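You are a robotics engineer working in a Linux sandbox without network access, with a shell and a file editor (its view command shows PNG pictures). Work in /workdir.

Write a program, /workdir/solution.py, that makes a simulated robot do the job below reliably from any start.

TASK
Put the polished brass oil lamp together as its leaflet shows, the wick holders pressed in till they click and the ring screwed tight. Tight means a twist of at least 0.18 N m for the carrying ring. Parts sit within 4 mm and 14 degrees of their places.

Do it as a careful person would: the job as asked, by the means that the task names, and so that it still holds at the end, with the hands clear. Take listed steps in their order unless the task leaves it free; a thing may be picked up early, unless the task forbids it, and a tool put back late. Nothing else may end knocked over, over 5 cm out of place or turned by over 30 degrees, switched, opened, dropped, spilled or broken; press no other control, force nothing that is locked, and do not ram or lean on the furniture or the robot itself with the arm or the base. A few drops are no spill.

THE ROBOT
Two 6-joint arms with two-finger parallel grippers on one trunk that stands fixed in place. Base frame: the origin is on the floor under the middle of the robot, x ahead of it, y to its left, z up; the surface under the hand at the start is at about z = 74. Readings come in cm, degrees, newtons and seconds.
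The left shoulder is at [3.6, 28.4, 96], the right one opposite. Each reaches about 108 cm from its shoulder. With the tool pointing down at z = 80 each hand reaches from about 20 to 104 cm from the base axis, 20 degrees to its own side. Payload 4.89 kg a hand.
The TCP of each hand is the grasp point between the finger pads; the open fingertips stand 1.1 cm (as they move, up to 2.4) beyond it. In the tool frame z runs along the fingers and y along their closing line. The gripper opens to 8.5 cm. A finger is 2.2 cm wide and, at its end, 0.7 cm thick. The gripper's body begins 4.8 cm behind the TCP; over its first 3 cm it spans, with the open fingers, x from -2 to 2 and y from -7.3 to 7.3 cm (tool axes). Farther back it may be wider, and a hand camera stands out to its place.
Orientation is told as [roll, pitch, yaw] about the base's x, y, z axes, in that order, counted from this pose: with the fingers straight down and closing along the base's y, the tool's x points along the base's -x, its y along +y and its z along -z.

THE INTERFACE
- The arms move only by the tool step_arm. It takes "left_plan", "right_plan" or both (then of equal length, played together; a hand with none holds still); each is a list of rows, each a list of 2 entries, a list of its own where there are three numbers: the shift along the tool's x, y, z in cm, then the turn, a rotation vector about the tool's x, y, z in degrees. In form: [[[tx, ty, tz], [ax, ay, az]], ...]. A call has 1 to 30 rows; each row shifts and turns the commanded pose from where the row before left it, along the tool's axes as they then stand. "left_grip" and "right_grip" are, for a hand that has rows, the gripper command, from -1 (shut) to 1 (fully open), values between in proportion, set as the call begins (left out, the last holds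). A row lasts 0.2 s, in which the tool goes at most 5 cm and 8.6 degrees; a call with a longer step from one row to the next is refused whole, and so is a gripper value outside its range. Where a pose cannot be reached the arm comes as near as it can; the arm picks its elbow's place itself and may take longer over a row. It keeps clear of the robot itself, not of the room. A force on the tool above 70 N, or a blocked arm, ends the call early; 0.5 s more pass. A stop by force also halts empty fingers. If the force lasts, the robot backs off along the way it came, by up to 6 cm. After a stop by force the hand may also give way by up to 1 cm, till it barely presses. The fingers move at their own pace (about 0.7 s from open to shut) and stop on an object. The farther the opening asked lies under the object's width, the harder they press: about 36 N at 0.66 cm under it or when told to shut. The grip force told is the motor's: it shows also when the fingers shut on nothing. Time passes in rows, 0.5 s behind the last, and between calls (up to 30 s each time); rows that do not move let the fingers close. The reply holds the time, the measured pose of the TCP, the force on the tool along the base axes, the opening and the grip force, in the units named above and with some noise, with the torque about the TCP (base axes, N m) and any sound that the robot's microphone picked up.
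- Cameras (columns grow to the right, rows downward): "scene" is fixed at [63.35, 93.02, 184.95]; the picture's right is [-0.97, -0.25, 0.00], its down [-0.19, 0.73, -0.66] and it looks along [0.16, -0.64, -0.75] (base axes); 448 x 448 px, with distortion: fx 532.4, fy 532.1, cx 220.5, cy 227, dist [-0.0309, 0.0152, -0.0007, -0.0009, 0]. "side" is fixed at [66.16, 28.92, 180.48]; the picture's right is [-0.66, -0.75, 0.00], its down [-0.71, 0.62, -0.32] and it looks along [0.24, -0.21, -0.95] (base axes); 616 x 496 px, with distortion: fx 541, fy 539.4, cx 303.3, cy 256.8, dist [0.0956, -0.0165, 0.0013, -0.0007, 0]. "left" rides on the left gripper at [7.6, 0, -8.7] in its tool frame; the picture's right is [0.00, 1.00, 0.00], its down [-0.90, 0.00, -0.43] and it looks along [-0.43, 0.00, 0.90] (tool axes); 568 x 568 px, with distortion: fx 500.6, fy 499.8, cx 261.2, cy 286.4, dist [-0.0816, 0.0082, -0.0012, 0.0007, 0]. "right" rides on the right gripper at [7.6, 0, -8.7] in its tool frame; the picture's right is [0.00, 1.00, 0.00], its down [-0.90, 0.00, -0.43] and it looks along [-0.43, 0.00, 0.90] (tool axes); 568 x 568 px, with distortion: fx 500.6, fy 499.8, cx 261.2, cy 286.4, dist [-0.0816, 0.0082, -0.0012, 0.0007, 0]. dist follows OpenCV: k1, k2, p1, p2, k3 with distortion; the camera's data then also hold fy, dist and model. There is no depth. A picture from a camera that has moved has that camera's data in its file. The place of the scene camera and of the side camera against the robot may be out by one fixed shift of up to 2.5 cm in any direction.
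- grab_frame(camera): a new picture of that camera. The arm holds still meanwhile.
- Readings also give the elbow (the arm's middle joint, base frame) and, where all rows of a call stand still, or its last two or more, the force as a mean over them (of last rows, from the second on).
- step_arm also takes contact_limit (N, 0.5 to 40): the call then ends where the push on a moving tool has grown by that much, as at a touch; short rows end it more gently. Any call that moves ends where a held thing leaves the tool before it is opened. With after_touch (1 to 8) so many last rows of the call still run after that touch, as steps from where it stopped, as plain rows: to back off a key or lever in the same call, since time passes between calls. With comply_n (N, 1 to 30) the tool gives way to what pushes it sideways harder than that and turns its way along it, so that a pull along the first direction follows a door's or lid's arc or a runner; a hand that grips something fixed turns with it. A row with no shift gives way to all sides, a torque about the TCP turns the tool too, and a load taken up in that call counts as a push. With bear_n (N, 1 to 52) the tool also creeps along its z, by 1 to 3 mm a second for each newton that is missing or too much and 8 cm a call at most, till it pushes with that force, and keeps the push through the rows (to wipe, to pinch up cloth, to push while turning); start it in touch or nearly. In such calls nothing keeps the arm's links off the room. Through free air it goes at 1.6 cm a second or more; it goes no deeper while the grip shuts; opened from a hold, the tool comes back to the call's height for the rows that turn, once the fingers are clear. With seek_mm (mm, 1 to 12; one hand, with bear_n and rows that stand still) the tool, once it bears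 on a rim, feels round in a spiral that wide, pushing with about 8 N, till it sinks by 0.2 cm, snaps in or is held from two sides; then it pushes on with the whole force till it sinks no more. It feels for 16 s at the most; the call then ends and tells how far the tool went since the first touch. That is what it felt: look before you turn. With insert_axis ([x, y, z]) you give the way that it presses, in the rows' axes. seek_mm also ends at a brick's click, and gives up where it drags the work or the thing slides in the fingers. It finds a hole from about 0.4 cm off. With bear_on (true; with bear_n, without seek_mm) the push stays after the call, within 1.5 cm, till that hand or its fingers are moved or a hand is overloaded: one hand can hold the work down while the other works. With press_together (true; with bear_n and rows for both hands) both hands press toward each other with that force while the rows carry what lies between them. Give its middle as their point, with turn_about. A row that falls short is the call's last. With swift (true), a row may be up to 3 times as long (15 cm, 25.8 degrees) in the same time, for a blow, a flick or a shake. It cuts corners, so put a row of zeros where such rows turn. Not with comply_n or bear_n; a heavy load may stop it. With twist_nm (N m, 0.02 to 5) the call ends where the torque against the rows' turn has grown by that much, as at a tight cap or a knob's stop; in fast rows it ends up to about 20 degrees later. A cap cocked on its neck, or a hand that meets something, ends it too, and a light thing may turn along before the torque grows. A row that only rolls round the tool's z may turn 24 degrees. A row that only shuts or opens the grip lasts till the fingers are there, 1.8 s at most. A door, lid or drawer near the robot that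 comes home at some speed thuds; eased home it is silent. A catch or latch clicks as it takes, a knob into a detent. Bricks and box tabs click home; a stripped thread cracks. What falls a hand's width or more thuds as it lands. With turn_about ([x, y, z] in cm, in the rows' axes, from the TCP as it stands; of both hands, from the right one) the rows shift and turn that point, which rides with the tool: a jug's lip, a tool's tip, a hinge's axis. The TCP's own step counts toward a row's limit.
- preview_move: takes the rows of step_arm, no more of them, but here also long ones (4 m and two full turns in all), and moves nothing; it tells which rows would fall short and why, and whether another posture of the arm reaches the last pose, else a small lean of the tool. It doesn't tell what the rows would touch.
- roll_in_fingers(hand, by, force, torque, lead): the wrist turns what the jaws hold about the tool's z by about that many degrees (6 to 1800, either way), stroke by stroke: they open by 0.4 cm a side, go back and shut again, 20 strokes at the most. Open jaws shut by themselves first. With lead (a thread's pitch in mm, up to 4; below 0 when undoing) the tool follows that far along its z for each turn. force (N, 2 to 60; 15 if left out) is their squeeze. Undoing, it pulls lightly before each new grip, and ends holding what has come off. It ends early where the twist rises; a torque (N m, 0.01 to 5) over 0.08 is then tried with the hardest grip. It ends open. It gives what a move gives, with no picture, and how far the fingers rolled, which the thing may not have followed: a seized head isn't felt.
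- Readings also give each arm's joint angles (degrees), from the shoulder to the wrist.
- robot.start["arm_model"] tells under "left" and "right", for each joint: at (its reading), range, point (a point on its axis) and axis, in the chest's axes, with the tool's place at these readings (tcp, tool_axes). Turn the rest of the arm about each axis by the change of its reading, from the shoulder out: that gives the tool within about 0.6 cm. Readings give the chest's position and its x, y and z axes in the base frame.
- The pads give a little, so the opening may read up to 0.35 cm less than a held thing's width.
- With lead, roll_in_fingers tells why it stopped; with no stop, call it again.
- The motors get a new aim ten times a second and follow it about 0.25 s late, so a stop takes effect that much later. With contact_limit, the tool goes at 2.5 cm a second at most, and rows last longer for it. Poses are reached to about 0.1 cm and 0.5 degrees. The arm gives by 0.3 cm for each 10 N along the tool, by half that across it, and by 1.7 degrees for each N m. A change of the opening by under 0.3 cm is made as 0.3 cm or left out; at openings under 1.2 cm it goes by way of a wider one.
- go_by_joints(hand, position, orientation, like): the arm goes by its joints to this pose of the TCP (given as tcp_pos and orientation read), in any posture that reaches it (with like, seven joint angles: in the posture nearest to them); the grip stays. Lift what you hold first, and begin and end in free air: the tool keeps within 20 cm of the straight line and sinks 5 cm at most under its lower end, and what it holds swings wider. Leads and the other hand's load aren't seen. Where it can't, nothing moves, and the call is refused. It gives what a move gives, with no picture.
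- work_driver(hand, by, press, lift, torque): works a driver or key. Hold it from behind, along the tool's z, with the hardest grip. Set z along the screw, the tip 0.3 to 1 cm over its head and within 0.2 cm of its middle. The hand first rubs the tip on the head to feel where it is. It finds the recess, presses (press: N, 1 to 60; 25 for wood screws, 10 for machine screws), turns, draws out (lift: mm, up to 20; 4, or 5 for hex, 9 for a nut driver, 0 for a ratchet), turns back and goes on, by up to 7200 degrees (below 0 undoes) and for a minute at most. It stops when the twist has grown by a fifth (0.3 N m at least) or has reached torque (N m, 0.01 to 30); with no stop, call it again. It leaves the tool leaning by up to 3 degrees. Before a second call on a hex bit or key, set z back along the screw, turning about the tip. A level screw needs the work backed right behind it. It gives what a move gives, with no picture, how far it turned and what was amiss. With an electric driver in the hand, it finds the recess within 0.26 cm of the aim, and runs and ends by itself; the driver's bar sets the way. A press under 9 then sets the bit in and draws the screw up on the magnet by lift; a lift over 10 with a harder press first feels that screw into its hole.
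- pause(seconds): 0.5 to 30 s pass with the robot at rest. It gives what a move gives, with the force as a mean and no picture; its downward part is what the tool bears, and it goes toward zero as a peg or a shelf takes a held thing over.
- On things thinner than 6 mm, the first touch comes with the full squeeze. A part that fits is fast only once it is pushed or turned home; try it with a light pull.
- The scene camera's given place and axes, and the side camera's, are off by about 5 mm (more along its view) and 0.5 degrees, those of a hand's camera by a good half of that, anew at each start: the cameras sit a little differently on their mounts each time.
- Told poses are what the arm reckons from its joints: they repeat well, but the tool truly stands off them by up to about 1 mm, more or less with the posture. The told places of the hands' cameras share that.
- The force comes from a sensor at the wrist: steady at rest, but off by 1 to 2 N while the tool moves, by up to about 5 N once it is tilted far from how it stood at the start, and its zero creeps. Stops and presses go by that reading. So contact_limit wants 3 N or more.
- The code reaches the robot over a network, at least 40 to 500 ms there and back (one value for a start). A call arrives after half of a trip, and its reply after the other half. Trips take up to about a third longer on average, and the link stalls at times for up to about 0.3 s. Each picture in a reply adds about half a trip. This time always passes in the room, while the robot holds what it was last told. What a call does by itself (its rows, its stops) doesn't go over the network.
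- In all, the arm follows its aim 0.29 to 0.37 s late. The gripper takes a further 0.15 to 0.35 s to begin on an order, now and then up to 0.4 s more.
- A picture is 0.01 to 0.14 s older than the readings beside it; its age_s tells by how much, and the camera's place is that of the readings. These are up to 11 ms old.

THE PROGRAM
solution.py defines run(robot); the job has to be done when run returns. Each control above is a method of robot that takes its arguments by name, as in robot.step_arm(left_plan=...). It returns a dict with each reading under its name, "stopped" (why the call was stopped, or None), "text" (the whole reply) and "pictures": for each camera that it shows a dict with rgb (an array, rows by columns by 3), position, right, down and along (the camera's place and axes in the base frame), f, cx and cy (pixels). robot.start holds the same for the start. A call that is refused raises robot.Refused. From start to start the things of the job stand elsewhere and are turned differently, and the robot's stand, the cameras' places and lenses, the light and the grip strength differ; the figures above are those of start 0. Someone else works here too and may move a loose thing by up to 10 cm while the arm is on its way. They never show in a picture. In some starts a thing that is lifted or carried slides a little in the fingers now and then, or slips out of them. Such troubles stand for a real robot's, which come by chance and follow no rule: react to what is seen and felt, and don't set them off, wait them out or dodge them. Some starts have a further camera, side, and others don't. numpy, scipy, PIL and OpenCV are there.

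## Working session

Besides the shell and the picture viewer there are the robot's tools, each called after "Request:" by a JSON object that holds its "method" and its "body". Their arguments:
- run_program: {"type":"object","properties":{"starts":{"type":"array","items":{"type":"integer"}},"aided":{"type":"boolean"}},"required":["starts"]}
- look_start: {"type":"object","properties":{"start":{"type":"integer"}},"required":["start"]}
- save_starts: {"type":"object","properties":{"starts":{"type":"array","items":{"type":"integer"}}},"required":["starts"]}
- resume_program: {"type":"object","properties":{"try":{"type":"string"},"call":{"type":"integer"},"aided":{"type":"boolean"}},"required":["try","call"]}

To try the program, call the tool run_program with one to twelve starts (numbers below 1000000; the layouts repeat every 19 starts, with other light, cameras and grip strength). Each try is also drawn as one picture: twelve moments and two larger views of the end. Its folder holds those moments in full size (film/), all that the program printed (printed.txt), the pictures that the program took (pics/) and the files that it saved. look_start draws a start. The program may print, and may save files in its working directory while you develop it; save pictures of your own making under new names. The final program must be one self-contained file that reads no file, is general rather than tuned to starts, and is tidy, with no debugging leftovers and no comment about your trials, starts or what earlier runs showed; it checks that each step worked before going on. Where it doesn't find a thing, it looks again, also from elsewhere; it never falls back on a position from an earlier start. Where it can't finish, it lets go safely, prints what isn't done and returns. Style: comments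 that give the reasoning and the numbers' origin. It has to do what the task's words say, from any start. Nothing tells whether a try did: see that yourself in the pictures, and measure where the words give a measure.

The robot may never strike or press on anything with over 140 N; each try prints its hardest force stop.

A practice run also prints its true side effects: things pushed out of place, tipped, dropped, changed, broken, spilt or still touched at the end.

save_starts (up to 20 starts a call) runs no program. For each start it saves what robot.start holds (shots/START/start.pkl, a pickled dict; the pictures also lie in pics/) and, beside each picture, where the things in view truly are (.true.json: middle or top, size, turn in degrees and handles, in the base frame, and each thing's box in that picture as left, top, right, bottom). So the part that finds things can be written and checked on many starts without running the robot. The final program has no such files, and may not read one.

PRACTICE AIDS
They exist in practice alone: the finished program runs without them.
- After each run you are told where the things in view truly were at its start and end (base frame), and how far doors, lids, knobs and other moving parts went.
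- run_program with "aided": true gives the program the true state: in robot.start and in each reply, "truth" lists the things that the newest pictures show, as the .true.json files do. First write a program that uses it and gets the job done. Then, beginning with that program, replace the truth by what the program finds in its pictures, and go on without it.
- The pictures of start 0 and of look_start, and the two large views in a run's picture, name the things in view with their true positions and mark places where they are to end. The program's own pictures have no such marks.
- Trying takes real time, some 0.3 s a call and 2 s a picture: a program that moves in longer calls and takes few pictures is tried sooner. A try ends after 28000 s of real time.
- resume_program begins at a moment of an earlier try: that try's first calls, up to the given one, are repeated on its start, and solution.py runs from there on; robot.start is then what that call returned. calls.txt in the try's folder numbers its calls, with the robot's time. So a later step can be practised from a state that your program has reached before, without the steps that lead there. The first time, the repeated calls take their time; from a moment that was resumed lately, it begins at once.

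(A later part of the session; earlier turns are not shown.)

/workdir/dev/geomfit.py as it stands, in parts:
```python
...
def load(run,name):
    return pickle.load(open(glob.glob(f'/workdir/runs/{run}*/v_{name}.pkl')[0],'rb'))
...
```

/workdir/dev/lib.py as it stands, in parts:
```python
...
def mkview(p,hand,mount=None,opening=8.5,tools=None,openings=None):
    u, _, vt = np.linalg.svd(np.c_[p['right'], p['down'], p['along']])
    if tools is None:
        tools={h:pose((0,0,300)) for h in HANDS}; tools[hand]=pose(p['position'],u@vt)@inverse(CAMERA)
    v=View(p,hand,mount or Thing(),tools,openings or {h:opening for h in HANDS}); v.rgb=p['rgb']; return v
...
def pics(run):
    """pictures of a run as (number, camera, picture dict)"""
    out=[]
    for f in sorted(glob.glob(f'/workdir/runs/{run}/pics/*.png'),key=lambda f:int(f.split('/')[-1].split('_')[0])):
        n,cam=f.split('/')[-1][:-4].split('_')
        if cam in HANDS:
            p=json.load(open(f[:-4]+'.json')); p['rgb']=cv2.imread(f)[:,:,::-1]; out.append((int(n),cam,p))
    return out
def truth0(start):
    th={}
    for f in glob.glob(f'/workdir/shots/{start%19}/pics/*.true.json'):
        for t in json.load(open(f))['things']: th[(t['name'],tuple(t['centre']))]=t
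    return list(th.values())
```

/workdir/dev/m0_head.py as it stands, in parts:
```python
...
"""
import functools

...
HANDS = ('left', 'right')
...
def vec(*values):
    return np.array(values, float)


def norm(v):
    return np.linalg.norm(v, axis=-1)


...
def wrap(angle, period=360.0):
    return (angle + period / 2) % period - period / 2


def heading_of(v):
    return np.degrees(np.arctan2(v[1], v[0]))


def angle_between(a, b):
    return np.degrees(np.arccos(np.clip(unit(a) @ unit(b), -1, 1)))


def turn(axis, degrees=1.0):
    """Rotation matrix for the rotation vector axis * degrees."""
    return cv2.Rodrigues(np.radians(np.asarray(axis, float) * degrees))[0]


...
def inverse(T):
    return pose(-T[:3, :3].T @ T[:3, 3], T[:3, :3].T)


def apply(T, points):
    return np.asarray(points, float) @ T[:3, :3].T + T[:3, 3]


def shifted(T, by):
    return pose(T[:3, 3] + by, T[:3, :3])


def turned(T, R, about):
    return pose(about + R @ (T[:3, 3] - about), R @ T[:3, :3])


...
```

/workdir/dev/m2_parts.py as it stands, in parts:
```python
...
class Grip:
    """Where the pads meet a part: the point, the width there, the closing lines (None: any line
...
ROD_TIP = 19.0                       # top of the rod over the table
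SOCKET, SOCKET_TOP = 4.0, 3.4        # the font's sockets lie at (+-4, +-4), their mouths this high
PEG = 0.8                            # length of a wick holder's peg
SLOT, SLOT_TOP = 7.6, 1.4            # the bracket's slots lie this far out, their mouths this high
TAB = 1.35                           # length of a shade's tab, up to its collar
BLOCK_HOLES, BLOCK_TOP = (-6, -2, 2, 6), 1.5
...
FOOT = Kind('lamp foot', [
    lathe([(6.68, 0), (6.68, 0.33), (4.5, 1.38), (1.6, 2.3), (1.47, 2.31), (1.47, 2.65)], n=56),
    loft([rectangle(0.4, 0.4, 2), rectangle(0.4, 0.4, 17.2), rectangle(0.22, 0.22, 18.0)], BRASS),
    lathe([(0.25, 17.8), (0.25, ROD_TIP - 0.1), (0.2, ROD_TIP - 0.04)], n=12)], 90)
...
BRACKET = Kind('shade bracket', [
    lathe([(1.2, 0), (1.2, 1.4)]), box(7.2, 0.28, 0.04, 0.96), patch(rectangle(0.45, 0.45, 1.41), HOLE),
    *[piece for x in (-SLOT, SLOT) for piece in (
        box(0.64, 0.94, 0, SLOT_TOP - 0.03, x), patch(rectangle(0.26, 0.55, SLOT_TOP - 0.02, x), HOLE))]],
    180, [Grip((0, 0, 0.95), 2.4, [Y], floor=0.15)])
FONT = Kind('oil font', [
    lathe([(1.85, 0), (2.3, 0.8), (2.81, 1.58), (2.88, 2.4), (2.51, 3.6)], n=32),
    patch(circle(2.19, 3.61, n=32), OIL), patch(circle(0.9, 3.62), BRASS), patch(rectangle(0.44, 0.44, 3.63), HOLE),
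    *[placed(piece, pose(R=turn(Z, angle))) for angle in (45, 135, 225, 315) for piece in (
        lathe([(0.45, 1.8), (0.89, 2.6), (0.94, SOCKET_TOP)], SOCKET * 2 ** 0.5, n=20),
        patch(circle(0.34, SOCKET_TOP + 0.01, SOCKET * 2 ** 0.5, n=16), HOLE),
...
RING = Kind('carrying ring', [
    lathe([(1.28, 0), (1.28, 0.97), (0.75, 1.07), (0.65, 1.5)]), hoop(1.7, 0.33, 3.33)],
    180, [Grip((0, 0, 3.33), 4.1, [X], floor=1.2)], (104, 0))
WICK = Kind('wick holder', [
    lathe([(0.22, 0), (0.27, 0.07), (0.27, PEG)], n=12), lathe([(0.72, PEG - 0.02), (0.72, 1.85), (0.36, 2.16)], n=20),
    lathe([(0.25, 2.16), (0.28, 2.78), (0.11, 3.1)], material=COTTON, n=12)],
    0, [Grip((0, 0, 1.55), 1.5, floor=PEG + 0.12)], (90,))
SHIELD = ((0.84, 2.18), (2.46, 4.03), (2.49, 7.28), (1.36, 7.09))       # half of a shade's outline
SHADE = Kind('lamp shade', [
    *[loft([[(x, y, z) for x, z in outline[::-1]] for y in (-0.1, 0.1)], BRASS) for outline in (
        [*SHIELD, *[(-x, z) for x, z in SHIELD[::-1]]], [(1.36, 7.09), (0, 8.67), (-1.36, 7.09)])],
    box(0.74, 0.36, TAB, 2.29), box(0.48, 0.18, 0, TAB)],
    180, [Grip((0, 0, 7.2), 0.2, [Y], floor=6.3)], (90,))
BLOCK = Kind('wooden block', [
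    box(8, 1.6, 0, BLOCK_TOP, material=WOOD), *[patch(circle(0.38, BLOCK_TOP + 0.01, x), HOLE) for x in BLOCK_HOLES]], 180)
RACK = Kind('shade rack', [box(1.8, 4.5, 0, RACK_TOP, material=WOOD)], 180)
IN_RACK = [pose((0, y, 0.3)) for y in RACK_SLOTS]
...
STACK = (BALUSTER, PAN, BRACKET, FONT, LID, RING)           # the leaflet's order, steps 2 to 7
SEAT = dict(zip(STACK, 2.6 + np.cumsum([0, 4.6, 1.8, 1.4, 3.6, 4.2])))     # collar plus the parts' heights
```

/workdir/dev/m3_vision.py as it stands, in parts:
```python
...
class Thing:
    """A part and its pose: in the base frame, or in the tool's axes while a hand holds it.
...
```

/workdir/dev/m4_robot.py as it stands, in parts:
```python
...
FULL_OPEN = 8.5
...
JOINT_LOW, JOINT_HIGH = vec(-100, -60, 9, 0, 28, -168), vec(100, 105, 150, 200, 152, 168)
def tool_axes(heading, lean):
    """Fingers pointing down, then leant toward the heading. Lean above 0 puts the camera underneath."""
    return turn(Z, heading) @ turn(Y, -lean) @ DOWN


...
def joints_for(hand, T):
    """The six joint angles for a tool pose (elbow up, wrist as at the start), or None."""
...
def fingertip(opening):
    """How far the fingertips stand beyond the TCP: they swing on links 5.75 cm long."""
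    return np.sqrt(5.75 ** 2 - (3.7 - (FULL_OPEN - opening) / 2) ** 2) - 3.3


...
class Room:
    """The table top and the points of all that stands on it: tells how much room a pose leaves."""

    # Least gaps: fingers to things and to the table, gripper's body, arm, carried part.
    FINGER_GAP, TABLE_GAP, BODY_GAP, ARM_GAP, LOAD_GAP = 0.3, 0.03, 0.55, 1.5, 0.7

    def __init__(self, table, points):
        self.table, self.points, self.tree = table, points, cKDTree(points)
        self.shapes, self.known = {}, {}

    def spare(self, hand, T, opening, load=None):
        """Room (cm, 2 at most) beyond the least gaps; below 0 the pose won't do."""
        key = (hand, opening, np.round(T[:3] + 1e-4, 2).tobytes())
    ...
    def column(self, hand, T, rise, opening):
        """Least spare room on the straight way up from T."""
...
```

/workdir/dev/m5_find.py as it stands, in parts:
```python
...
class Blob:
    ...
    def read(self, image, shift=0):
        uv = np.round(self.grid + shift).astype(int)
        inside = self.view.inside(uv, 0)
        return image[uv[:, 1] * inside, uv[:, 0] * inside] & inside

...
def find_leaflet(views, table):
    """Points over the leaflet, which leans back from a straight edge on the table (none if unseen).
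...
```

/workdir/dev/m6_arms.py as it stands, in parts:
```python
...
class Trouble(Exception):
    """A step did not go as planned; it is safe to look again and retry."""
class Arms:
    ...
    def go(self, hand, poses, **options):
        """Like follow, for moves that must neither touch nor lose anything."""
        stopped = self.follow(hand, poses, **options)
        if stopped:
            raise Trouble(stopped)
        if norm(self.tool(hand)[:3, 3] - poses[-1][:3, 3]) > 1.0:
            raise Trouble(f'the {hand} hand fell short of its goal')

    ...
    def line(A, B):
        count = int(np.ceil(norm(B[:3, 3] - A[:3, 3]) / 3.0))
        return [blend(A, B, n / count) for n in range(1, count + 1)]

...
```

View /workdir/tmp/a.png

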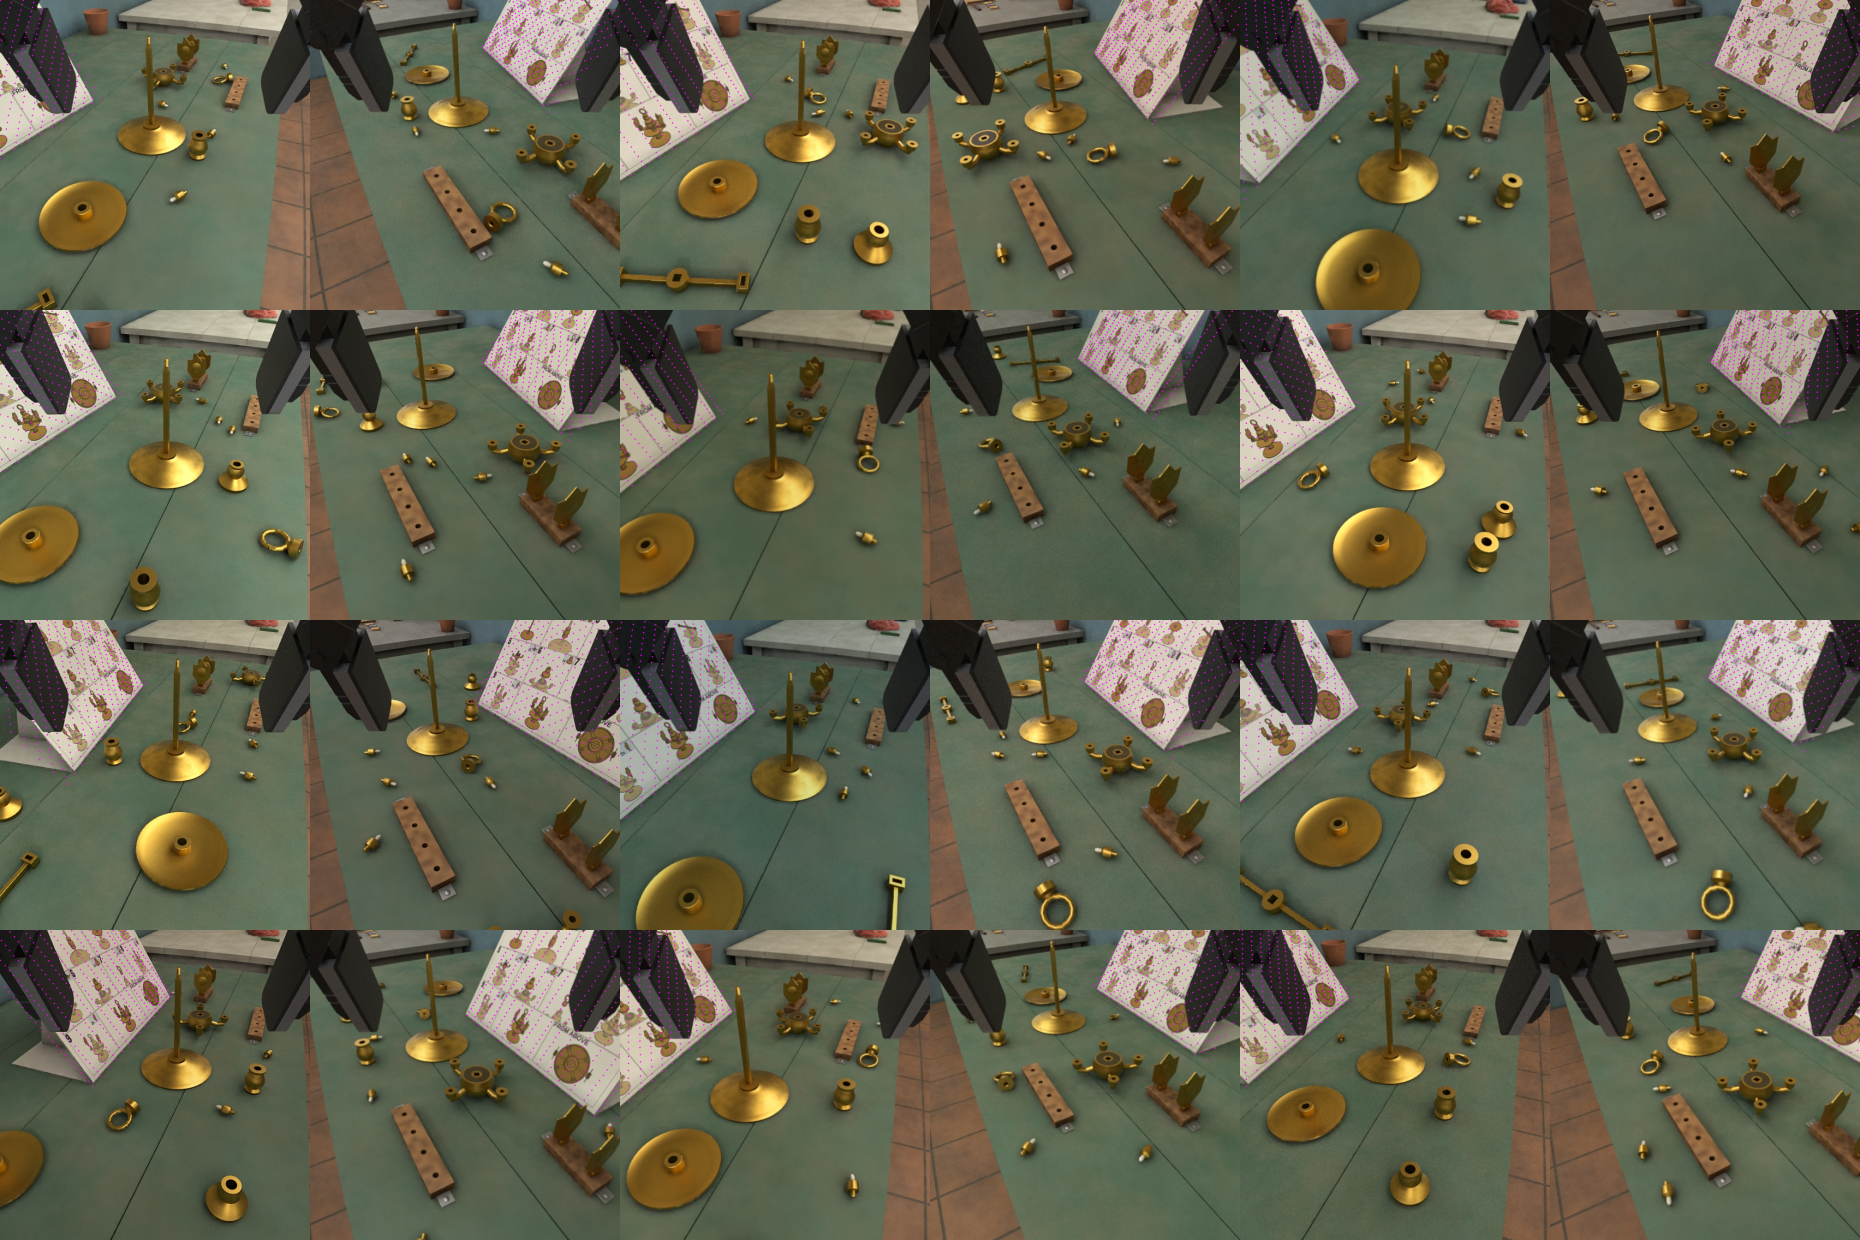

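```bash
cd /workdir/dev
cat > m7_plan.py <<'E'
# ------------------------------------------------------------------ choosing grasps

class Place:
    """Somewhere to put a part: its pose on the host (None: in the base frame), the turn about the
    upright after which it fits again (0: any), how deep it goes into or onto the host, and how
    far the tool may lean there."""

    def __init__(self, host, local, spin, depth=0.0, most_lean=75):
        self.host, self.local, self.spin, self.depth, self.most_lean = host, local, spin, depth, most_lean

    def pose(self, angle=0):
        local = turned(self.local, turn(Z, angle), self.local[:3, 3])
        return self.host.T @ local if self.host else local


class Transfer:
    """One carry: the hand, its grip, the part's pose in the tool's axes, the opening on the way
    in and out, and the place with the part's turn on it."""

    def __init__(self, cost, hand, grip, held, opening, place, angle):
        self.cost, self.hand, self.grip, self.held, self.opening = cost, hand, grip, held, opening
        self.place, self.angle = place, angle


RISE = 5.0          # a hand comes straight down from this far over its grasp, and leaves that way


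def strain(hand, T):
    """How awkward a pose is for the arm: it grows near the joints' limits; infinite out of reach."""
    q = joints_for(hand, T)
    if q is None:
        return np.inf
    margin = np.minimum(q - JOINT_LOW, JOINT_HIGH - q)
    return (np.maximum(1 - margin / 20, 0) ** 2).sum() + abs(q[5]) / 500 + abs(q[4] - 90) / 400


def grasps(kind, T, table):
    """Ways to take a part that rests at T: (cost, grip, tool poses that are all alike to the part).
    The fingers always close along a level line."""
    upright = abs(T[2, 2]) > 0.97
    ways = []
    for grip in kind.grips:
        if grip.lines:
            lines = [line for line in np.array(grip.lines) @ T[:3, :3].T if abs(line[2]) < 0.2]
            headings = [heading_of(line) + quarter for line in lines for quarter in (90, -90)]
        else:
            headings = heading_of(T[:3, 0 if upright else 2]) + np.arange(0, 360, 15 if upright else 180)
        point, tip = apply(T, grip.point), fingertip(grip.width)
        corners = np.array([(x, y, tip) for x in (-1.1, 1.1) for y in (-grip.width / 2, grip.width / 2)])
        for alike in [headings] if upright and len(headings) else [[h] for h in headings]:
            for lean in range(-68, 69, 4):
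                axes = [tool_axes(heading, lean) for heading in alike]
                count = 0
                # The contact lies this far inside the pad's edges: in its middle, or toward a corner.
                for bite, side in itertools.product((1.1, 0.8, 0.6, 0.45, 0.33), (0, -1, 1)):
                    contact = vec(side * (1.1 - bite), 0, tip - bite)
                    pads = point + (corners - contact) @ axes[0].T
                    floor = apply(inverse(T), pads)[:, 2].min() - grip.floor
                    if floor >= 0 and pads[:, 2].min() >= table + 0.12 and (bite < 1.1 or not side) and count < 2:
                        count += 1
                        cost = grip.cost + abs(lean) / 150 + 0.35 / bite + 0.05 * abs(side)
                        ways.append((cost, grip, [pose(point - R @ contact, R) for R in axes]))
    return sorted(ways, key=lambda way: way[0])


def best_transfer(kind, T, places, room, hands=HANDS, enough=0.0):
    """The easiest single carry of a part from T to one of the places, or None.
    The room holds everything but the part."""
    own = Room(room.table, apply(T, kind.mesh.skin))
    best = None

    def easiest(hand, options, rise, grip, opening, rooms):
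        """Of (tool pose, tag) the one that suits the arm and leaves good room, with its cost."""
        choice = (np.inf, None, None)
        for cost, tool, tag in sorted(((strain(hand, tool), tool, tag) for tool, tag in options), key=lambda o: o[0]):
            if cost >= choice[0]:
                break
            spare = room.spare(hand, tool, grip.width)
            for space in rooms:
                spare = min(spare, space.column(hand, tool, rise, opening)) if spare >= 0 else spare
            if spare >= 0:
                cost += 0.6 * max(0.6 - spare, 0) + strain(hand, shifted(tool, rise * Z)) / 2
                choice = min(choice, (cost, tool, tag), key=lambda o: o[0])
        return choice

    for cost, grip, tools in grasps(kind, T, room.table):
        if best and cost + enough >= best.cost:
            break
        for hand, place in itertools.product(hands, places):
            held = inverse(tools[0]) @ T
            if angle_between((place.pose() @ inverse(held))[:3, 2], -Z) > place.most_lean:
                continue
            for slack in (2.2, 1.2):
                opening = min(grip.width + slack, FULL_OPEN)
                taking, tool, _ = easiest(hand, [(t, None) for t in tools], RISE, grip, opening, (own, room))
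                if tool is not None:
                    break
            if tool is None or best and cost + taking >= best.cost:
                continue
            held = inverse(tool) @ T
            options = [(place.pose(angle) @ inverse(held), angle) for angle in range(0, 360, place.spin or 15)]
            putting, tool, angle = easiest(hand, options, place.depth + 1.5, grip, opening, (room,))
            total = cost + taking + putting + 0.2 * (2.2 - slack)
            if tool is not None and (not best or total < best.cost):
                best = Transfer(total, hand, grip, held, opening, place, angle)
    return best


def free_spots(room, radius, near, count=3):
    """Clear spots on the table where both hands work well, the roomiest and nearest first."""
    spots = np.array([(x, y, room.table) for x in range(68, 88, 2) for y in range(-34, 46, 2)], float)
    clear = cKDTree(room.points[:, :2]).query(spots[:, :2])[0] - radius
    merit = np.minimum(clear, 9) - 0.06 * norm(spots - near) - 0.08 * np.abs(spots[:, 1]) - 0.05 * spots[:, 0]
    chosen = []
    for n in np.argsort(-merit):
        if clear[n] > 2.5 and len(chosen) < count and all(norm(spots[n] - spot) > 12 for spot in chosen):
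            chosen.append(spots[n])
    return chosen


def next_transfer(thing, goals, stands, room):
    """The first carry on the shortest route to one of the goals: straight there, by way of a stand
    (where the part is taken anew), or first to a clear spot where it lies better for that."""
    kind = thing.kind

    def leads_on(T, places):
        return best_transfer(kind, T, places, room, enough=np.inf) is not None

    transfer = best_transfer(kind, thing.T, goals, room)
    if transfer:
        return transfer
    stands = [stand for stand in stands if leads_on(stand.pose(), goals)] if not kind.spin else [
        Place(stand.host, turned(stand.local, turn(Z, angle), stand.local[:3, 3]), kind.spin, stand.depth)
        for stand in stands for angle in range(0, kind.spin, stand.spin or 30) if leads_on(stand.pose(angle), goals)]
    stands = [stand for stand in stands if norm(stand.pose()[:3, 3] - thing.T[:3, 3]) > 1.0]
    transfer = best_transfer(kind, thing.T, stands, room)
    if transfer:
        return transfer
    lying = shifted(thing.T, -thing.middle * (1, 1, 0))
    for spot in free_spots(room, kind.mesh.radius, thing.middle, 4):
        turns = [pose(spot * (1, 1, 0), turn(Z, angle)) @ lying for angle in range(0, 360, 20)]
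        onward = [(best_transfer(kind, T, goals + stands, room, enough=0.5), T) for T in turns]
        for _, T in sorted([pair for pair in onward if pair[0]], key=lambda pair: pair[0].cost):
            transfer = best_transfer(kind, thing.T, [Place(None, T, 360)], room)
            if transfer:
                return transfer
    raise Trouble(f'no hand can get the {kind.name} to its place')


E
sed -i 's/^import functools/import functools\nimport itertools/' m0_head.py
cat > t_plan.py <<'E'
exec(open('/workdir/dev/lib.py').read())
KN={k.name:k for k in (FOOT,*STACK,WICK,SHADE,BLOCK,RACK)}
def world(s):
    things=[]
    for t in truth0(s):
        k=KN.get(t['name'])
        if not k or k is SHADE: continue
        yaw=t['yaw']+(90 if k is WICK else 0)
        things.append(Thing(k,pose((*t['centre'][:2],74),turn(Z,yaw))@k.rests[0]))
    foot=[t for t in things if t.kind is FOOT][0]; p=foot.T[:3,3]
    things+=[Thing(BLOCK,pose(p+(-13,-24,0),turn(Z,90))),Thing(RACK,pose(p+(4,-37,0)))]
    things+=[Thing(SHADE,things[-1].T@T) for T in IN_RACK]
    if s<12:
        th,mt=pickle.load(open(f'/workdir/tmp/det{s}.pkl','rb'))
        try: L=np.load(f'/workdir/tmp/leaf{s}.npy')
        except: L=find_leaflet([mkview(p,c,Thing(None,mt[c])) for n,c,p in pics(f'007_start{s}')[2:]],74); np.save(f'/workdir/tmp/leaf{s}.npy',L)
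    else: L=np.zeros((0,3))
    return things,L
def desc(T):
    h=heading_of(T[:3,1])-90; z=turn(Z,-h)@T[:3,2]
    return f'h{wrap(h):.0f} l{np.degrees(np.arctan2(z[0],-z[2])):.0f}'
if __name__=='__main__':
  for s in map(int,sys.argv[1:]):
    things,L=world(s); of=lambda k:[t for t in things if t.kind is k]
    foot,block,rack=of(FOOT)[0],of(BLOCK)[0],of(RACK)[0]; out=[]; t0=_time.time()
    def do(t,goals,stands):
        o=t.kind.name[-6:]+':'
        for _ in range(4):
            room=Room(74,np.vstack([L]+[apply(x.T,x.kind.mesh.skin) for x in things if x is not t]))
            st=stands(room)
            try: tr=next_transfer(t,goals,st,room)
            except Trouble as e: o+=' FAIL'; t.T=goals[0].pose(); tr=None; break
            a=t.T@inverse(tr.held); t.T=tr.place.pose(tr.angle); b=t.T@inverse(tr.held)
            o+=f' {tr.hand[0].upper()}[{desc(a)}>{desc(b)} c{tr.cost:.1f}]'
            if tr.place in goals: break
        out.append(o); return tr.place if tr else goals[0]
    for k in STACK:
        t=of(k)[0]
        do(t,[Place(foot,pose((0,0,SEAT[k])),k.spin if k is not RING else 0,ROD_TIP-SEAT[k],75 if k is not RING else 1)],
           lambda room:[Place(None,pose(p),0) for p in free_spots(room,k.mesh.radius,t.middle)])
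    goals=[Place(of(FONT)[0],pose((x*SOCKET,y*SOCKET,SOCKET_TOP-PEG)),0,PEG,21) for x in(-1,1) for y in (-1,1)]
    for t in of(WICK):
        goals.remove(do(t,goals,lambda room:[Place(block,pose((x,0,BLOCK_TOP-PEG)),0,PEG) for x in BLOCK_HOLES]))
    goals=[Place(of(BRACKET)[0],pose((x,0,SLOT_TOP-TAB),turn(Z,90)),180,TAB) for x in (-SLOT,SLOT)]
    for t in of(SHADE): goals.remove(do(t,goals,lambda room:[]))
    print(s,foot.T[:2,3],f'{_time.time()-t0:.0f}s',' | '.join(out),flush=True)
E
(timeout 500 python3 t_plan.py 0 1 > /tmp/o1 2>&1 &  timeout 500 python3 t_plan.py 2 3 > /tmp/o2 2>&1; wait); cat /tmp/o1 /tmp/o2
```

```text
0 [86.  5.] 32s luster: R[h31 l40>h15 l40 c0.8] | ip pan: L[h2 l32>h-15 l32 c1.1] | racket: L[h58 l28>h-90 l28 c1.9] | l font: R[h39 l28>h0 l28 c1.0] | nt lid: L[h2 l4>h-15 l4 c0.4] | g ring: FAIL | holder: FAIL | holder: FAIL | holder: FAIL | holder: FAIL |  shade: R[h0 l32>h0 l32 c1.0] |  shade: R[h0 l32>h0 l32 c1.0]
1 [81.  5.] 32s luster: R[h37 l40>h15 l40 c0.8] | ip pan: L[h1 l32>h-15 l32 c1.2] | racket: L[h19 l28>h-90 l28 c1.7] | l font: L[h2 l28>h0 l28 c1.0] | nt lid: L[h-2 l0>h-15 l0 c0.3] | g ring: L[h-18 l44>h30 l-60 c1.8] L[h30 l0>h-15 l0 c0.4] | holder: FAIL | holder: FAIL | holder: FAIL | holder: FAIL |  shade: R[h0 l24>h0 l24 c1.0] |  shade: R[h0 l36>h0 l36 c1.0]
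2 [81. 15.] 34s luster: R[h25 l40>h30 l40 c0.9] | ip pan: L[h0 l32>h-15 l32 c1.2] | racket: L[h-25 l-28>h-90 l-28 c1.8] | l font: L[h-1 l28>h0 l28 c1.2] | nt lid: L[h14 l0>h-15 l0 c0.3] | g ring: L[h22 l44>h0 l-60 c1.7] L[h0 l0>h-15 l0 c0.3] | holder: FAIL | holder: FAIL | holder: FAIL | holder: FAIL |  shade: R[h0 l36>h0 l36 c1.0] |  shade: L[h0 l36>h0 l36 c1.1]
3 [81. 10.] 39s luster: R[h36 l40>h30 l40 c0.8] | ip pan: L[h31 l32>h-15 l32 c1.2] | racket: R[h77 l32>h90 l32 c1.8] | l font: R[h15 l28>h0 l28 c0.9] | nt lid: L[h-19 l0>h-15 l0 c0.3] | g ring: L[h-22 l0>h18 l-0 c0.7] L[h18 l-60>h30 l44 c1.6] L[h30 l0>h-15 l0 c0.4] | holder: FAIL | holder: FAIL | holder: FAIL | holder: FAIL |  shade: R[h0 l28>h0 l28 c1.0] |  shade: R[h0 l32>h0 l32 c1.0]
```

```bash
cd /workdir/dev; sed -i 's/Grip((0, 0, 1.55), 1.5, floor=PEG + 0.12)/Grip((0, 0, 1.55), 1.5, floor=PEG + 0.24)/' m2_parts.py; sed -i 's/LOAD_GAP = 0.3, 0.03/LOAD_GAP = 0.2, 0.03/' m4_robot.py
(timeout 570 python3 t_plan.py 0 1 4 5 > /tmp/o1 2>&1 &  timeout 570 python3 t_plan.py 2 3 6 7 > /tmp/o2 2>&1; wait); cat /tmp/o1 /tmp/o2 | sed 's/luster.*g ring/ring/'
```

```text
0 [86.  5.] 26s ring: FAIL | holder: FAIL | holder: FAIL | holder: FAIL | holder: FAIL |  shade: R[h0 l32>h0 l32 c1.0] |  shade: R[h0 l32>h0 l32 c1.0]
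1 [81.  5.] 21s ring: L[h-18 l44>h30 l-60 c1.8] L[h30 l0>h-15 l0 c0.4] | holder: FAIL | holder: FAIL | holder: FAIL | holder: FAIL |  shade: R[h0 l24>h0 l24 c1.0] |  shade: R[h0 l36>h0 l36 c1.0]
4 [81. 15.] 21s ring: L[h-71 l44>h0 l-60 c1.7] L[h0 l0>h-15 l0 c0.3] | holder: FAIL | holder: FAIL | holder: FAIL | holder: FAIL |  shade: R[h0 l36>h0 l36 c1.0] |  shade: L[h0 l36>h0 l36 c1.1]
5 [81. 10.] 28s ring: L[h62 l8>h22 l8 c1.3] L[h22 l-60>h30 l44 c1.6] L[h30 l0>h-15 l0 c0.4] | holder: FAIL | holder: FAIL | holder: FAIL | holder: FAIL |  shade: R[h0 l28>h0 l28 c1.0] |  shade: R[h0 l32>h0 l32 c1.0]
2 [81. 15.] 22s ring: L[h22 l44>h0 l-60 c1.7] L[h0 l0>h-15 l0 c0.3] | holder: FAIL | holder: FAIL | holder: FAIL | holder: FAIL |  shade: R[h0 l36>h0 l36 c1.0] |  shade: L[h0 l36>h0 l36 c1.1]
3 [81. 10.] 27s ring: L[h-22 l0>h18 l-0 c0.7] L[h18 l-60>h30 l44 c1.6] L[h30 l0>h-15 l0 c0.4] | holder: FAIL | holder: FAIL | holder: FAIL | holder: FAIL |  shade: R[h0 l28>h0 l28 c1.0] |  shade: R[h0 l32>h0 l32 c1.0]
6 [81.  5.] 29s ring: R[h49 l44>h29 l44 c1.8] L[h29 l-60>h30 l44 c1.6] L[h30 l0>h-15 l0 c0.4] | holder: FAIL | holder: FAIL | holder: FAIL | holder: FAIL |  shade: R[h0 l24>h0 l24 c1.0] |  shade: R[h0 l32>h0 l32 c1.0]
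7 [81. 10.] 21s ring: R[h-84 l-60>h30 l44 c1.9] L[h30 l0>h-15 l0 c0.4] | holder: FAIL | holder: FAIL | holder: FAIL | holder: FAIL |  shade: R[h0 l28>h0 l28 c1.0] |  shade: R[h0 l32>h0 l32 c1.0]
```

```bash
cd /workdir/dev; python3 - <<'E'
s=open('m7_plan.py').read()
a=s.index("                count = 0\n"); b=s.index("    return sorted(ways")
s=s[:a]+'''                fitting = []
                # The contact lies this far inside the pad's edges: on its middle line, or toward a corner.
                for bite, side in ((2.6, 0), (1.1, 0), *itertools.product((0.8, 0.6, 0.45, 0.33), (0, -1, 1))):
                    contact = vec(side * (1.1 - bite), 0, tip - bite)
                    pads = point + (corners - contact) @ axes[0].T
                    if apply(inverse(T), pads)[:, 2].min() >= grip.floor and pads[:, 2].min() >= table + 0.12:
                        cost = grip.cost + abs(lean) / 150 + 0.35 / bite + 0.1 * bite + 0.05 * abs(side)
                        fitting.append((cost, grip, [pose(point - R @ contact, R) for R in axes]))
                ways += fitting[:2]
'''+s[b:]
open('m7_plan.py','w').write(s)
s=open('m2_parts.py').read()
s=s.replace("4.1, [X], floor=1.2)","4.1, [X], floor=0.3)")
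open('m2_parts.py','w').write(s)
E
cat > /tmp/v.py <<'E'
import sys; sys.argv=sys.argv[:1]
exec(open('/workdir/dev/t_plan.py').read())
things,L=world(1); of=lambda k:[t for t in things if t.kind is k]
foot,block=of(FOOT)[0],of(BLOCK)[0]
for k in STACK: of(k)[0].T=foot.T@pose((0,0,SEAT[k]))
w=of(WICK)[0]
room=Room(74,np.vstack([L]+[apply(x.T,x.kind.mesh.skin) for x in things if x is not w]))
T=block.T@pose((2,0,BLOCK_TOP-PEG)); own=Room(74,apply(T,WICK.mesh.skin))
P=of(FONT)[0].T@pose((SOCKET,SOCKET,SOCKET_TOP-PEG))
for c,g,tools in grasps(WICK,T,74)[:6]:
    held=inverse(tools[0])@T
    print(round(c,2),desc(tools[0]),held[:3,3],[round(room.spare('left',t,1.5),2) for t in tools[::3]],[round(own.spare('left',t,3.7),2) for t in tools[::3]])
    print('    ',[round(room.spare('left',P@pose(R=turn(Z,a))@inverse(held),3.7),2) for a in range(0,360,30)])
for c,g,tools in grasps(WICK,w.T,74):
    held=inverse(tools[0])@w.T
    b=[round(room.spare('left',T@pose(R=turn(Z,a))@inverse(held),3.7),2) for a in range(0,360,30)]
    print(round(c,2),desc(tools[0]),desc(T@inverse(held)),held[:3,3],round(room.spare('left',tools[0],3.7),2),round(room.spare('right',tools[0],3.7),2),max(b))
E
python3 /tmp/v.py
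```

```text
0.82 h90 l0 [0.   0.   3.55] [np.float64(0.1), -9.0, np.float64(0.1), np.float64(0.1), np.float64(0.1), np.float64(0.1), np.float64(0.1), np.float64(0.1)] [np.float64(0.93), -9.0, np.float64(0.93), np.float64(0.94), np.float64(0.93), np.float64(0.94), np.float64(0.93), np.float64(0.94)]
     [np.float64(-0.27), np.float64(0.81), np.float64(0.81), np.float64(0.5), np.float64(-0.08), np.float64(-0.08), np.float64(-0.27), np.float64(0.39), -9.0, np.float64(0.5), np.float64(-0.08), np.float64(-0.08)]
0.87 h90 l0 [-0.65  0.    3.55] [np.float64(0.1), -9.0, np.float64(0.1), np.float64(0.1), np.float64(0.1), np.float64(0.1), np.float64(0.1), np.float64(0.1)] [np.float64(0.93), -9.0, np.float64(0.93), np.float64(0.94), np.float64(0.93), np.float64(0.94), np.float64(0.93), np.float64(0.94)]
     [np.float64(-0.16), np.float64(0.52), np.float64(0.81), np.float64(-0.15), np.float64(-0.2), np.float64(-0.86), np.float64(0.31), np.float64(0.4), -9.0, np.float64(0.82), np.float64(-0.93), np.float64(-0.2)]
0.9 h90 l-4 [-0.76  0.    3.54] [np.float64(0.08), -9.0, np.float64(0.07), np.float64(0.07), np.float64(0.07), np.float64(0.07), np.float64(0.07), np.float64(0.07)] [np.float64(0.93), -9.0, np.float64(0.93), np.float64(0.94), np.float64(0.93), np.float64(0.94), np.float64(0.93), np.float64(0.94)]
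     [np.float64(-0.35), np.float64(0.81), -9.0, np.float64(0.05), np.float64(-0.16), np.float64(-0.95), np.float64(-0.15), np.float64(0.03), -9.0, np.float64(0.82), np.float64(-0.98), np.float64(-0.16)]
0.9 h90 l4 [0.76 0.   3.54] [np.float64(0.07), -9.0, np.float64(0.07), np.float64(0.07), np.float64(0.08), np.float64(0.07), np.float64(0.07), np.float64(0.07)] [np.float64(0.93), -9.0, np.float64(0.93), np.float64(0.94), np.float64(0.93), np.float64(0.94), np.float64(0.93), np.float64(0.94)]
     [np.float64(-0.15), np.float64(0.81), np.float64(0.81), np.float64(0.82), np.float64(-0.98), np.float64(-0.16), np.float64(-0.35), np.float64(0.78), -9.0, np.float64(0.05), np.float64(-0.16), np.float64(-0.95)]
0.93 h90 l-8 [-0.87  0.    3.53] [np.float64(0.06), -9.0, np.float64(0.04), np.float64(0.04), np.float64(0.04), np.float64(0.05), np.float64(0.05), np.float64(0.04)] [np.float64(0.93), -9.0, np.float64(0.93), np.float64(0.94), np.float64(0.93), np.float64(0.94), np.float64(0.93), np.float64(0.94)]
     [-9.0, -9.0, -9.0, -9.0, -9.0, np.float64(-0.97), np.float64(-0.52), np.float64(-0.31), -9.0, np.float64(0.55), np.float64(-0.98), np.float64(-0.1)]
0.93 h90 l8 [0.87 0.   3.53] [np.float64(0.04), -9.0, np.float64(0.05), np.float64(0.04), np.float64(0.06), np.float64(0.05), np.float64(0.04), np.float64(0.04)] [np.float64(0.93), -9.0, np.float64(0.93), np.float64(0.94), np.float64(0.93), np.float64(0.94), np.float64(0.93), np.float64(0.94)]
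     [np.float64(-0.52), np.float64(0.75), np.float64(0.81), np.float64(0.55), np.float64(-0.98), np.float64(-0.1), -9.0, -9.0, -9.0, -9.0, -9.0, np.float64(-0.97)]
0.87 h43 l0 h0 l90 [2.2 0.  2. ] -1.08 -1.08 -9.0
0.87 h-137 l0 h-180 l-90 [-2.2 -0.   2. ] -1.08 -1.08 -9.0
0.9 h43 l-4 h0 l86 [2.2 0.  2.1] -1.22 -1.22 -9.0
0.9 h43 l4 h0 l94 [2.2  0.   1.89] -0.67 -0.67 -9.0
0.9 h-137 l-4 h-180 l-94 [-2.2   0.    1.89] -0.67 -0.67 -9.0
0.9 h-137 l4 h-180 l-86 [-2.2  0.   2.1] -1.22 -1.22 -9.0
0.93 h43 l8 h0 l98 [2.18 0.   1.78] -0.2 -0.2 -9.0
0.93 h-137 l-8 h-180 l-98 [-2.18  0.    1.78] -0.2 -0.2 -9.0
0.95 h43 l12 h0 l102 [2.17 0.   1.67] -0.19 -0.19 -9.0
0.95 h-137 l-12 h-180 l-102 [-2.17  0.    1.67] -0.19 -0.19 -9.0
0.98 h43 l16 h0 l106 [2.14 0.   1.57] 0.21 0.21 -9.0
0.98 h-137 l-16 h-180 l-106 [-2.14 -0.    1.57] -0.23 -0.23 -9.0
1.01 h43 l20 h0 l110 [2.11 0.   1.47] 0.61 0.61 -9.0
1.01 h-137 l-20 h-180 l-110 [-2.11 -0.    1.47] 0.61 0.61 -9.0
1.03 h43 l24 h0 l114 [2.07 0.   1.37] 0.72 0.72 -9.0
1.03 h-137 l-24 h-180 l-114 [-2.07 -0.    1.37] 0.72 0.72 -9.0
1.14 h43 l0 h0 l90 [2.32 0.   2.12] -1.14 -1.14 -9.0
1.14 h-137 l0 h-180 l-90 [-2.32  0.    2.12] -1.14 -1.14 -9.0
1.17 h43 l-4 h0 l86 [2.32 0.   2.22] -1.24 -1.24 -9.0
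1.17 h43 l4 h0 l94 [2.32 0.   2.01] -0.79 -0.79 -9.0
1.17 h-137 l-4 h-180 l-94 [-2.32  0.    2.01] -0.79 -0.79 -9.0
1.17 h-137 l4 h-180 l-86 [-2.32  0.    2.22] -1.24 -1.24 -9.0
1.2 h43 l-8 h0 l82 [2.3  0.   2.33] -0.18 -0.12 -9.0
1.2 h43 l8 h0 l98 [ 2.3 -0.   1.9] -0.32 -0.32 -9.0
1.2 h-137 l-8 h-180 l-98 [-2.3  0.   1.9] -0.32 -0.32 -9.0
1.2 h-137 l8 h-180 l-82 [-2.3  -0.    2.33] -0.18 -0.12 -9.0
1.22 h43 l12 h0 l102 [2.29 0.   1.79] -0.29 -0.29 -9.0
1.22 h-137 l-12 h-180 l-102 [-2.29  0.    1.79] -0.29 -0.29 -9.0
1.25 h43 l16 h0 l106 [2.26 0.   1.69] 0.09 0.09 -9.0
1.25 h-137 l-16 h-180 l-106 [-2.26  0.    1.69] -0.29 -0.29 -9.0
1.28 h43 l20 h0 l110 [2.23 0.   1.59] 0.61 0.61 -9.0
1.28 h-137 l-20 h-180 l-110 [-2.23  0.    1.59] 0.61 0.61 -9.0
1.3 h43 l24 h0 l114 [2.19 0.   1.49] 0.84 0.84 -9.0
1.3 h-137 l-24 h-180 l-114 [-2.19  0.    1.49] 0.84 0.84 -9.0
1.33 h43 l68 h0 l158 [1.23 0.   0.56] -9.0 -9.0 -9.0
1.33 h-137 l-68 h-180 l-158 [-1.23  0.    0.56] -9.0 -9.0 -9.0
1.33 h43 l28 h0 l118 [2.14 0.   1.39] 0.96 0.96 -9.0
1.33 h-137 l-28 h-180 l-118 [-2.14  0.    1.39] 0.96 0.96 -9.0
1.36 h43 l32 h0 l122 [2.08 0.   1.3 ] 1.06 1.06 -9.0
1.36 h-137 l-32 h-180 l-122 [-2.08 -0.    1.3 ] 1.06 1.06 -9.0
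1.38 h43 l36 h0 l126 [2.02 0.   1.21] 1.15 1.15 -9.0
1.38 h-137 l-36 h-180 l-126 [-2.02  0.    1.21] 1.15 1.15 -9.0
1.41 h43 l40 h0 l130 [1.96 0.   1.12] 1.22 1.22 -9.0
1.41 h-137 l-40 h-180 l-130 [-1.96  0.    1.12] 1.22 1.22 -9.0
1.44 h43 l44 h0 l134 [1.88 0.   1.04] 0.55 0.55 -9.0
1.44 h-137 l-44 h-180 l-134 [-1.88 -0.    1.04] 1.3 1.3 -9.0
1.46 h43 l48 h0 l138 [1.81 0.   0.96] -0.34 -0.34 -9.0
1.46 h-137 l-48 h-180 l-138 [-1.81  0.    0.96] 1.36 1.36 -9.0
1.49 h43 l52 h0 l142 [1.72 0.   0.9 ] -0.55 -0.55 -9.0
1.49 h-137 l-52 h-180 l-142 [-1.72 -0.    0.9 ] 1.31 1.31 -9.0
1.52 h43 l56 h0 l146 [ 1.64 -0.    0.83] -0.74 -9.0 -9.0
1.52 h-137 l-56 h-180 l-146 [-1.64  0.    0.83] 0.75 -9.0 -9.0
1.54 h43 l60 h0 l150 [1.55 0.   0.77] -1.65 -9.0 -9.0
1.54 h-137 l-60 h-180 l-150 [-1.55  0.    0.77] 0.06 -9.0 -9.0
1.57 h43 l64 h0 l154 [1.45 0.   0.72] -9.0 -9.0 -9.0
1.57 h-137 l-64 h-180 l-154 [-1.45  0.    0.72] -9.0 -9.0 -9.0
1.6 h43 l68 h0 l158 [1.35 0.   0.68] -9.0 -9.0 -9.0
1.6 h-137 l-68 h-180 l-158 [-1.35  0.    0.68] -9.0 -9.0 -9.0
```

```bash
cd /workdir/dev; python3 - <<'E'
s=open('m7_plan.py').read()
a=s.index("        point, tip = apply(T"); b=s.index("    return sorted(ways")
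s=s[:a]+'''        point, tip = apply(T, grip.point), fingertip(grip.width)
        corners = np.array([(x, y, tip) for x in (-1.1, 1.1) for y in (-grip.width / 2, grip.width / 2)])
        # Where on the pad the contact may lie: across it, and how far behind its tip.
        across, bite = (a.ravel() for a in np.meshgrid(np.linspace(-0.9, 0.9, 19), np.arange(0.2, 2.7, 0.04)))
        contacts = np.c_[across, 0 * across, tip - bite]
        costs = grip.cost + 0.3 / np.minimum(bite, 1.1 - np.abs(across)) + 0.1 * bite + 0.05 * np.abs(across)
        for alike in [headings] if upright and len(headings) else [[h] for h in headings]:
            for lean in range(-64, 65, 4):
                axes = [tool_axes(heading, lean) for heading in alike]
                pads = point + (corners - contacts[:, None]) @ axes[0].T
                fits = (apply(inverse(T), pads)[..., 2].min(1) >= grip.floor) & (pads[..., 2].min(1) >= table + 0.09)
                # Beside the best hold, a shallow one for tight corners and a deep one for the edge of the reach.
                for n in {np.where(some, costs, np.inf).argmin() for some in (
                        fits, fits & (bite < 0.5), fits & (bite > 2.5)) if some.any()}:
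                    ways.append((costs[n] + abs(lean) / 150, grip, [pose(point - R @ contacts[n], R) for R in axes]))
'''+s[b:]
open('m7_plan.py','w').write(s)
s=open('m2_parts.py').read()
s=s.replace("[Grip((0, 0, 1.55), 1.5, floor=PEG + 0.24)]","[Grip((0, 0, 1.55), 1.5, floor=PEG + 0.24), Grip((0, 0, 1.7), 1.5, floor=0.35, cost=0.4)]")
open('m2_parts.py','w').write(s)
s=open('t_plan.py').read()
s=s.replace("Place(block,pose((x,0,BLOCK_TOP-PEG)),0,PEG)","Place(block,pose((x,0,BLOCK_TOP-PEG)),0,PEG,short=0.7)")
open('t_plan.py','w').write(s)
s=open('m7_plan.py').read()
s=s.replace('''how deep it goes into or onto the host, and how
    far the tool may lean there."""

    def __init__(self, host, local, spin, depth=0.0, most_lean=75):
        self.host, self.local, self.spin, self.depth, self.most_lean = host, local, spin, depth, most_lean
''','''how deep it goes into or onto the host, how
    far the tool may lean there, and how far short of its seat the part may be let go."""

    def __init__(self, host, local, spin, depth=0.0, most_lean=75, short=0.0):
        self.host, self.local, self.spin = host, local, spin
        self.depth, self.most_lean, self.short = depth, most_lean, short
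''')
s=s.replace("options = [(place.pose(angle) @ inverse(held), angle) for angle in range(0, 360, place.spin or 15)]","""options = [(shifted(place.pose(angle), place.short * Z) @ inverse(held), angle)
                       for angle in range(0, 360, place.spin or 15)]""")
open('m7_plan.py','w').write(s)
E
(timeout 570 python3 t_plan.py 0 1 4 5 > /tmp/o1 2>&1 &  timeout 570 python3 t_plan.py 2 3 6 7 > /tmp/o2 2>&1; wait); cat /tmp/o1 /tmp/o2 | sed 's/luster.*g ring/ring/; s/|  shade.*//'
```

```text
0 [86.  5.] 52s ring: R[h23 l-0>h143 l0 c1.0] L[h-37 l40>h30 l-64 c1.2] L[h30 l0>h-15 l0 c1.3] | holder: L[h57 l-60>h-30 l30 c2.1] L[h-30 l0>h-15 l0 c1.3] | holder: R[h-61 l20>h-60 l-70 c2.3] R[h-0 l0>h15 l0 c1.3] | holder: R[h79 l20>h-60 l-70 c2.3] L[h-30 l16>h-15 l16 c1.6] | holder: FAIL 
1 [81.  5.] 39s ring: L[h-18 l40>h30 l-64 c1.5] L[h30 l0>h-15 l0 c0.5] | holder: R[h43 l28>h23 l28 c1.1] L[h23 l-60>h-30 l30 c2.0] L[h-30 l0>h-15 l0 c1.3] | holder: R[h-93 l20>h-60 l-70 c2.5] R[h-0 l0>h15 l0 c1.3] | holder: R[h115 l20>h-60 l-70 c2.4] L[h-45 l4>h-15 l4 c1.4] | holder: R[h-27 l20>h-60 l-70 c2.2] L[h-45 l4>h-0 l4 c1.5] 
4 [81. 15.] 52s ring: L[h-71 l44>h0 l-60 c1.4] L[h0 l0>h-15 l0 c0.4] | holder: R[h60 l44>h15 l-46 c2.4] L[h-30 l0>h-15 l0 c1.3] | holder: L[h-14 l-0>h26 l0 c0.8] L[h26 l-60>h-30 l30 c2.0] L[h-30 l0>h0 l0 c1.3] | holder: R[h119 l-0>h19 l-0 c1.0] R[h19 l20>h-60 l-70 c2.3] L[h-30 l0>h-15 l0 c1.3] | holder: R[h22 l20>h-60 l-70 c2.3] L[h-30 l0>h-0 l0 c1.4] 
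5 [81. 10.] 47s ring: L[h-118 l-12>h42 l-12 c1.3] L[h42 l40>h30 l-64 c1.4] L[h30 l0>h-15 l0 c0.5] | holder: R[h24 l20>h-60 l-70 c2.5] L[h-30 l0>h-15 l0 c1.3] | holder: R[h-44 l20>h-60 l-70 c2.4] L[h-30 l0>h-15 l0 c1.3] | holder: R[h-52 l20>h-60 l-70 c2.4] R[h15 l0>h30 l0 c1.3] | holder: R[h-13 l0>h-153 l-0 c2.5] R[h27 l20>h-60 l-70 c2.2] L[h-30 l0>h-0 l0 c1.4] 
2 [81. 15.] 70s ring: L[h22 l44>h0 l-60 c1.4] L[h0 l0>h-15 l0 c0.4] | holder: FAIL | holder: R[h-110 l-4>h10 l-4 c1.4] R[h10 l44>h15 l-46 c2.2] L[h-30 l0>h-15 l0 c1.3] | holder: L[h6 l0>h26 l0 c0.8] L[h26 l-60>h-30 l30 c2.0] L[h-30 l0>h0 l0 c1.3] | holder: R[h-90 l20>h-60 l-70 c2.7] L[h-30 l0>h-0 l0 c1.4] 
3 [81. 10.] 37s ring: R[h158 l-0>h38 l0 c0.9] L[h38 l40>h30 l-64 c1.4] L[h30 l0>h-15 l0 c0.5] | holder: R[h165 l20>h-60 l-70 c3.1] L[h-30 l0>h-15 l0 c1.3] | holder: R[h-82 l20>h-60 l-70 c2.5] L[h-30 l0>h-15 l0 c1.3] | holder: R[h-92 l20>h-60 l-70 c2.5] R[h15 l0>h30 l0 c1.3] | holder: R[h-89 l20>h-60 l-70 c2.7] L[h-30 l0>h-0 l0 c1.4] 
6 [81.  5.] 45s ring: L[h-131 l-44>h29 l-44 c1.8] L[h29 l36>h30 l-68 c1.5] L[h30 l0>h-15 l0 c0.5] | holder: R[h128 l20>h-60 l-70 c2.5] R[h-0 l0>h15 l0 c1.3] | holder: R[h31 l-44>h-30 l46 c2.6] L[h-30 l0>h-15 l0 c1.3] | holder: R[h89 l20>h-60 l-70 c2.4] L[h-45 l4>h-15 l4 c1.4] | holder: L[h-17 l-0>h23 l-0 c0.8] L[h23 l-60>h-30 l30 c2.0] L[h-30 l0>h0 l0 c1.4] 
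7 [81. 10.] 42s ring: R[h-84 l-48>h0 l56 c1.7] L[h0 l0>h-15 l0 c0.4] | holder: L[h-90 l48>h30 l48 c3.6] L[h30 l-60>h-30 l30 c2.0] L[h-30 l0>h-15 l0 c1.3] | holder: R[h-53 l20>h-60 l-70 c2.5] L[h-30 l0>h-15 l0 c1.3] | holder: R[h-45 l20>h-60 l-70 c2.3] R[h15 l0>h30 l0 c1.3] | holder: R[h-22 l48>h15 l-42 c2.5] L[h-30 l0>h0 l0 c1.3] 
```

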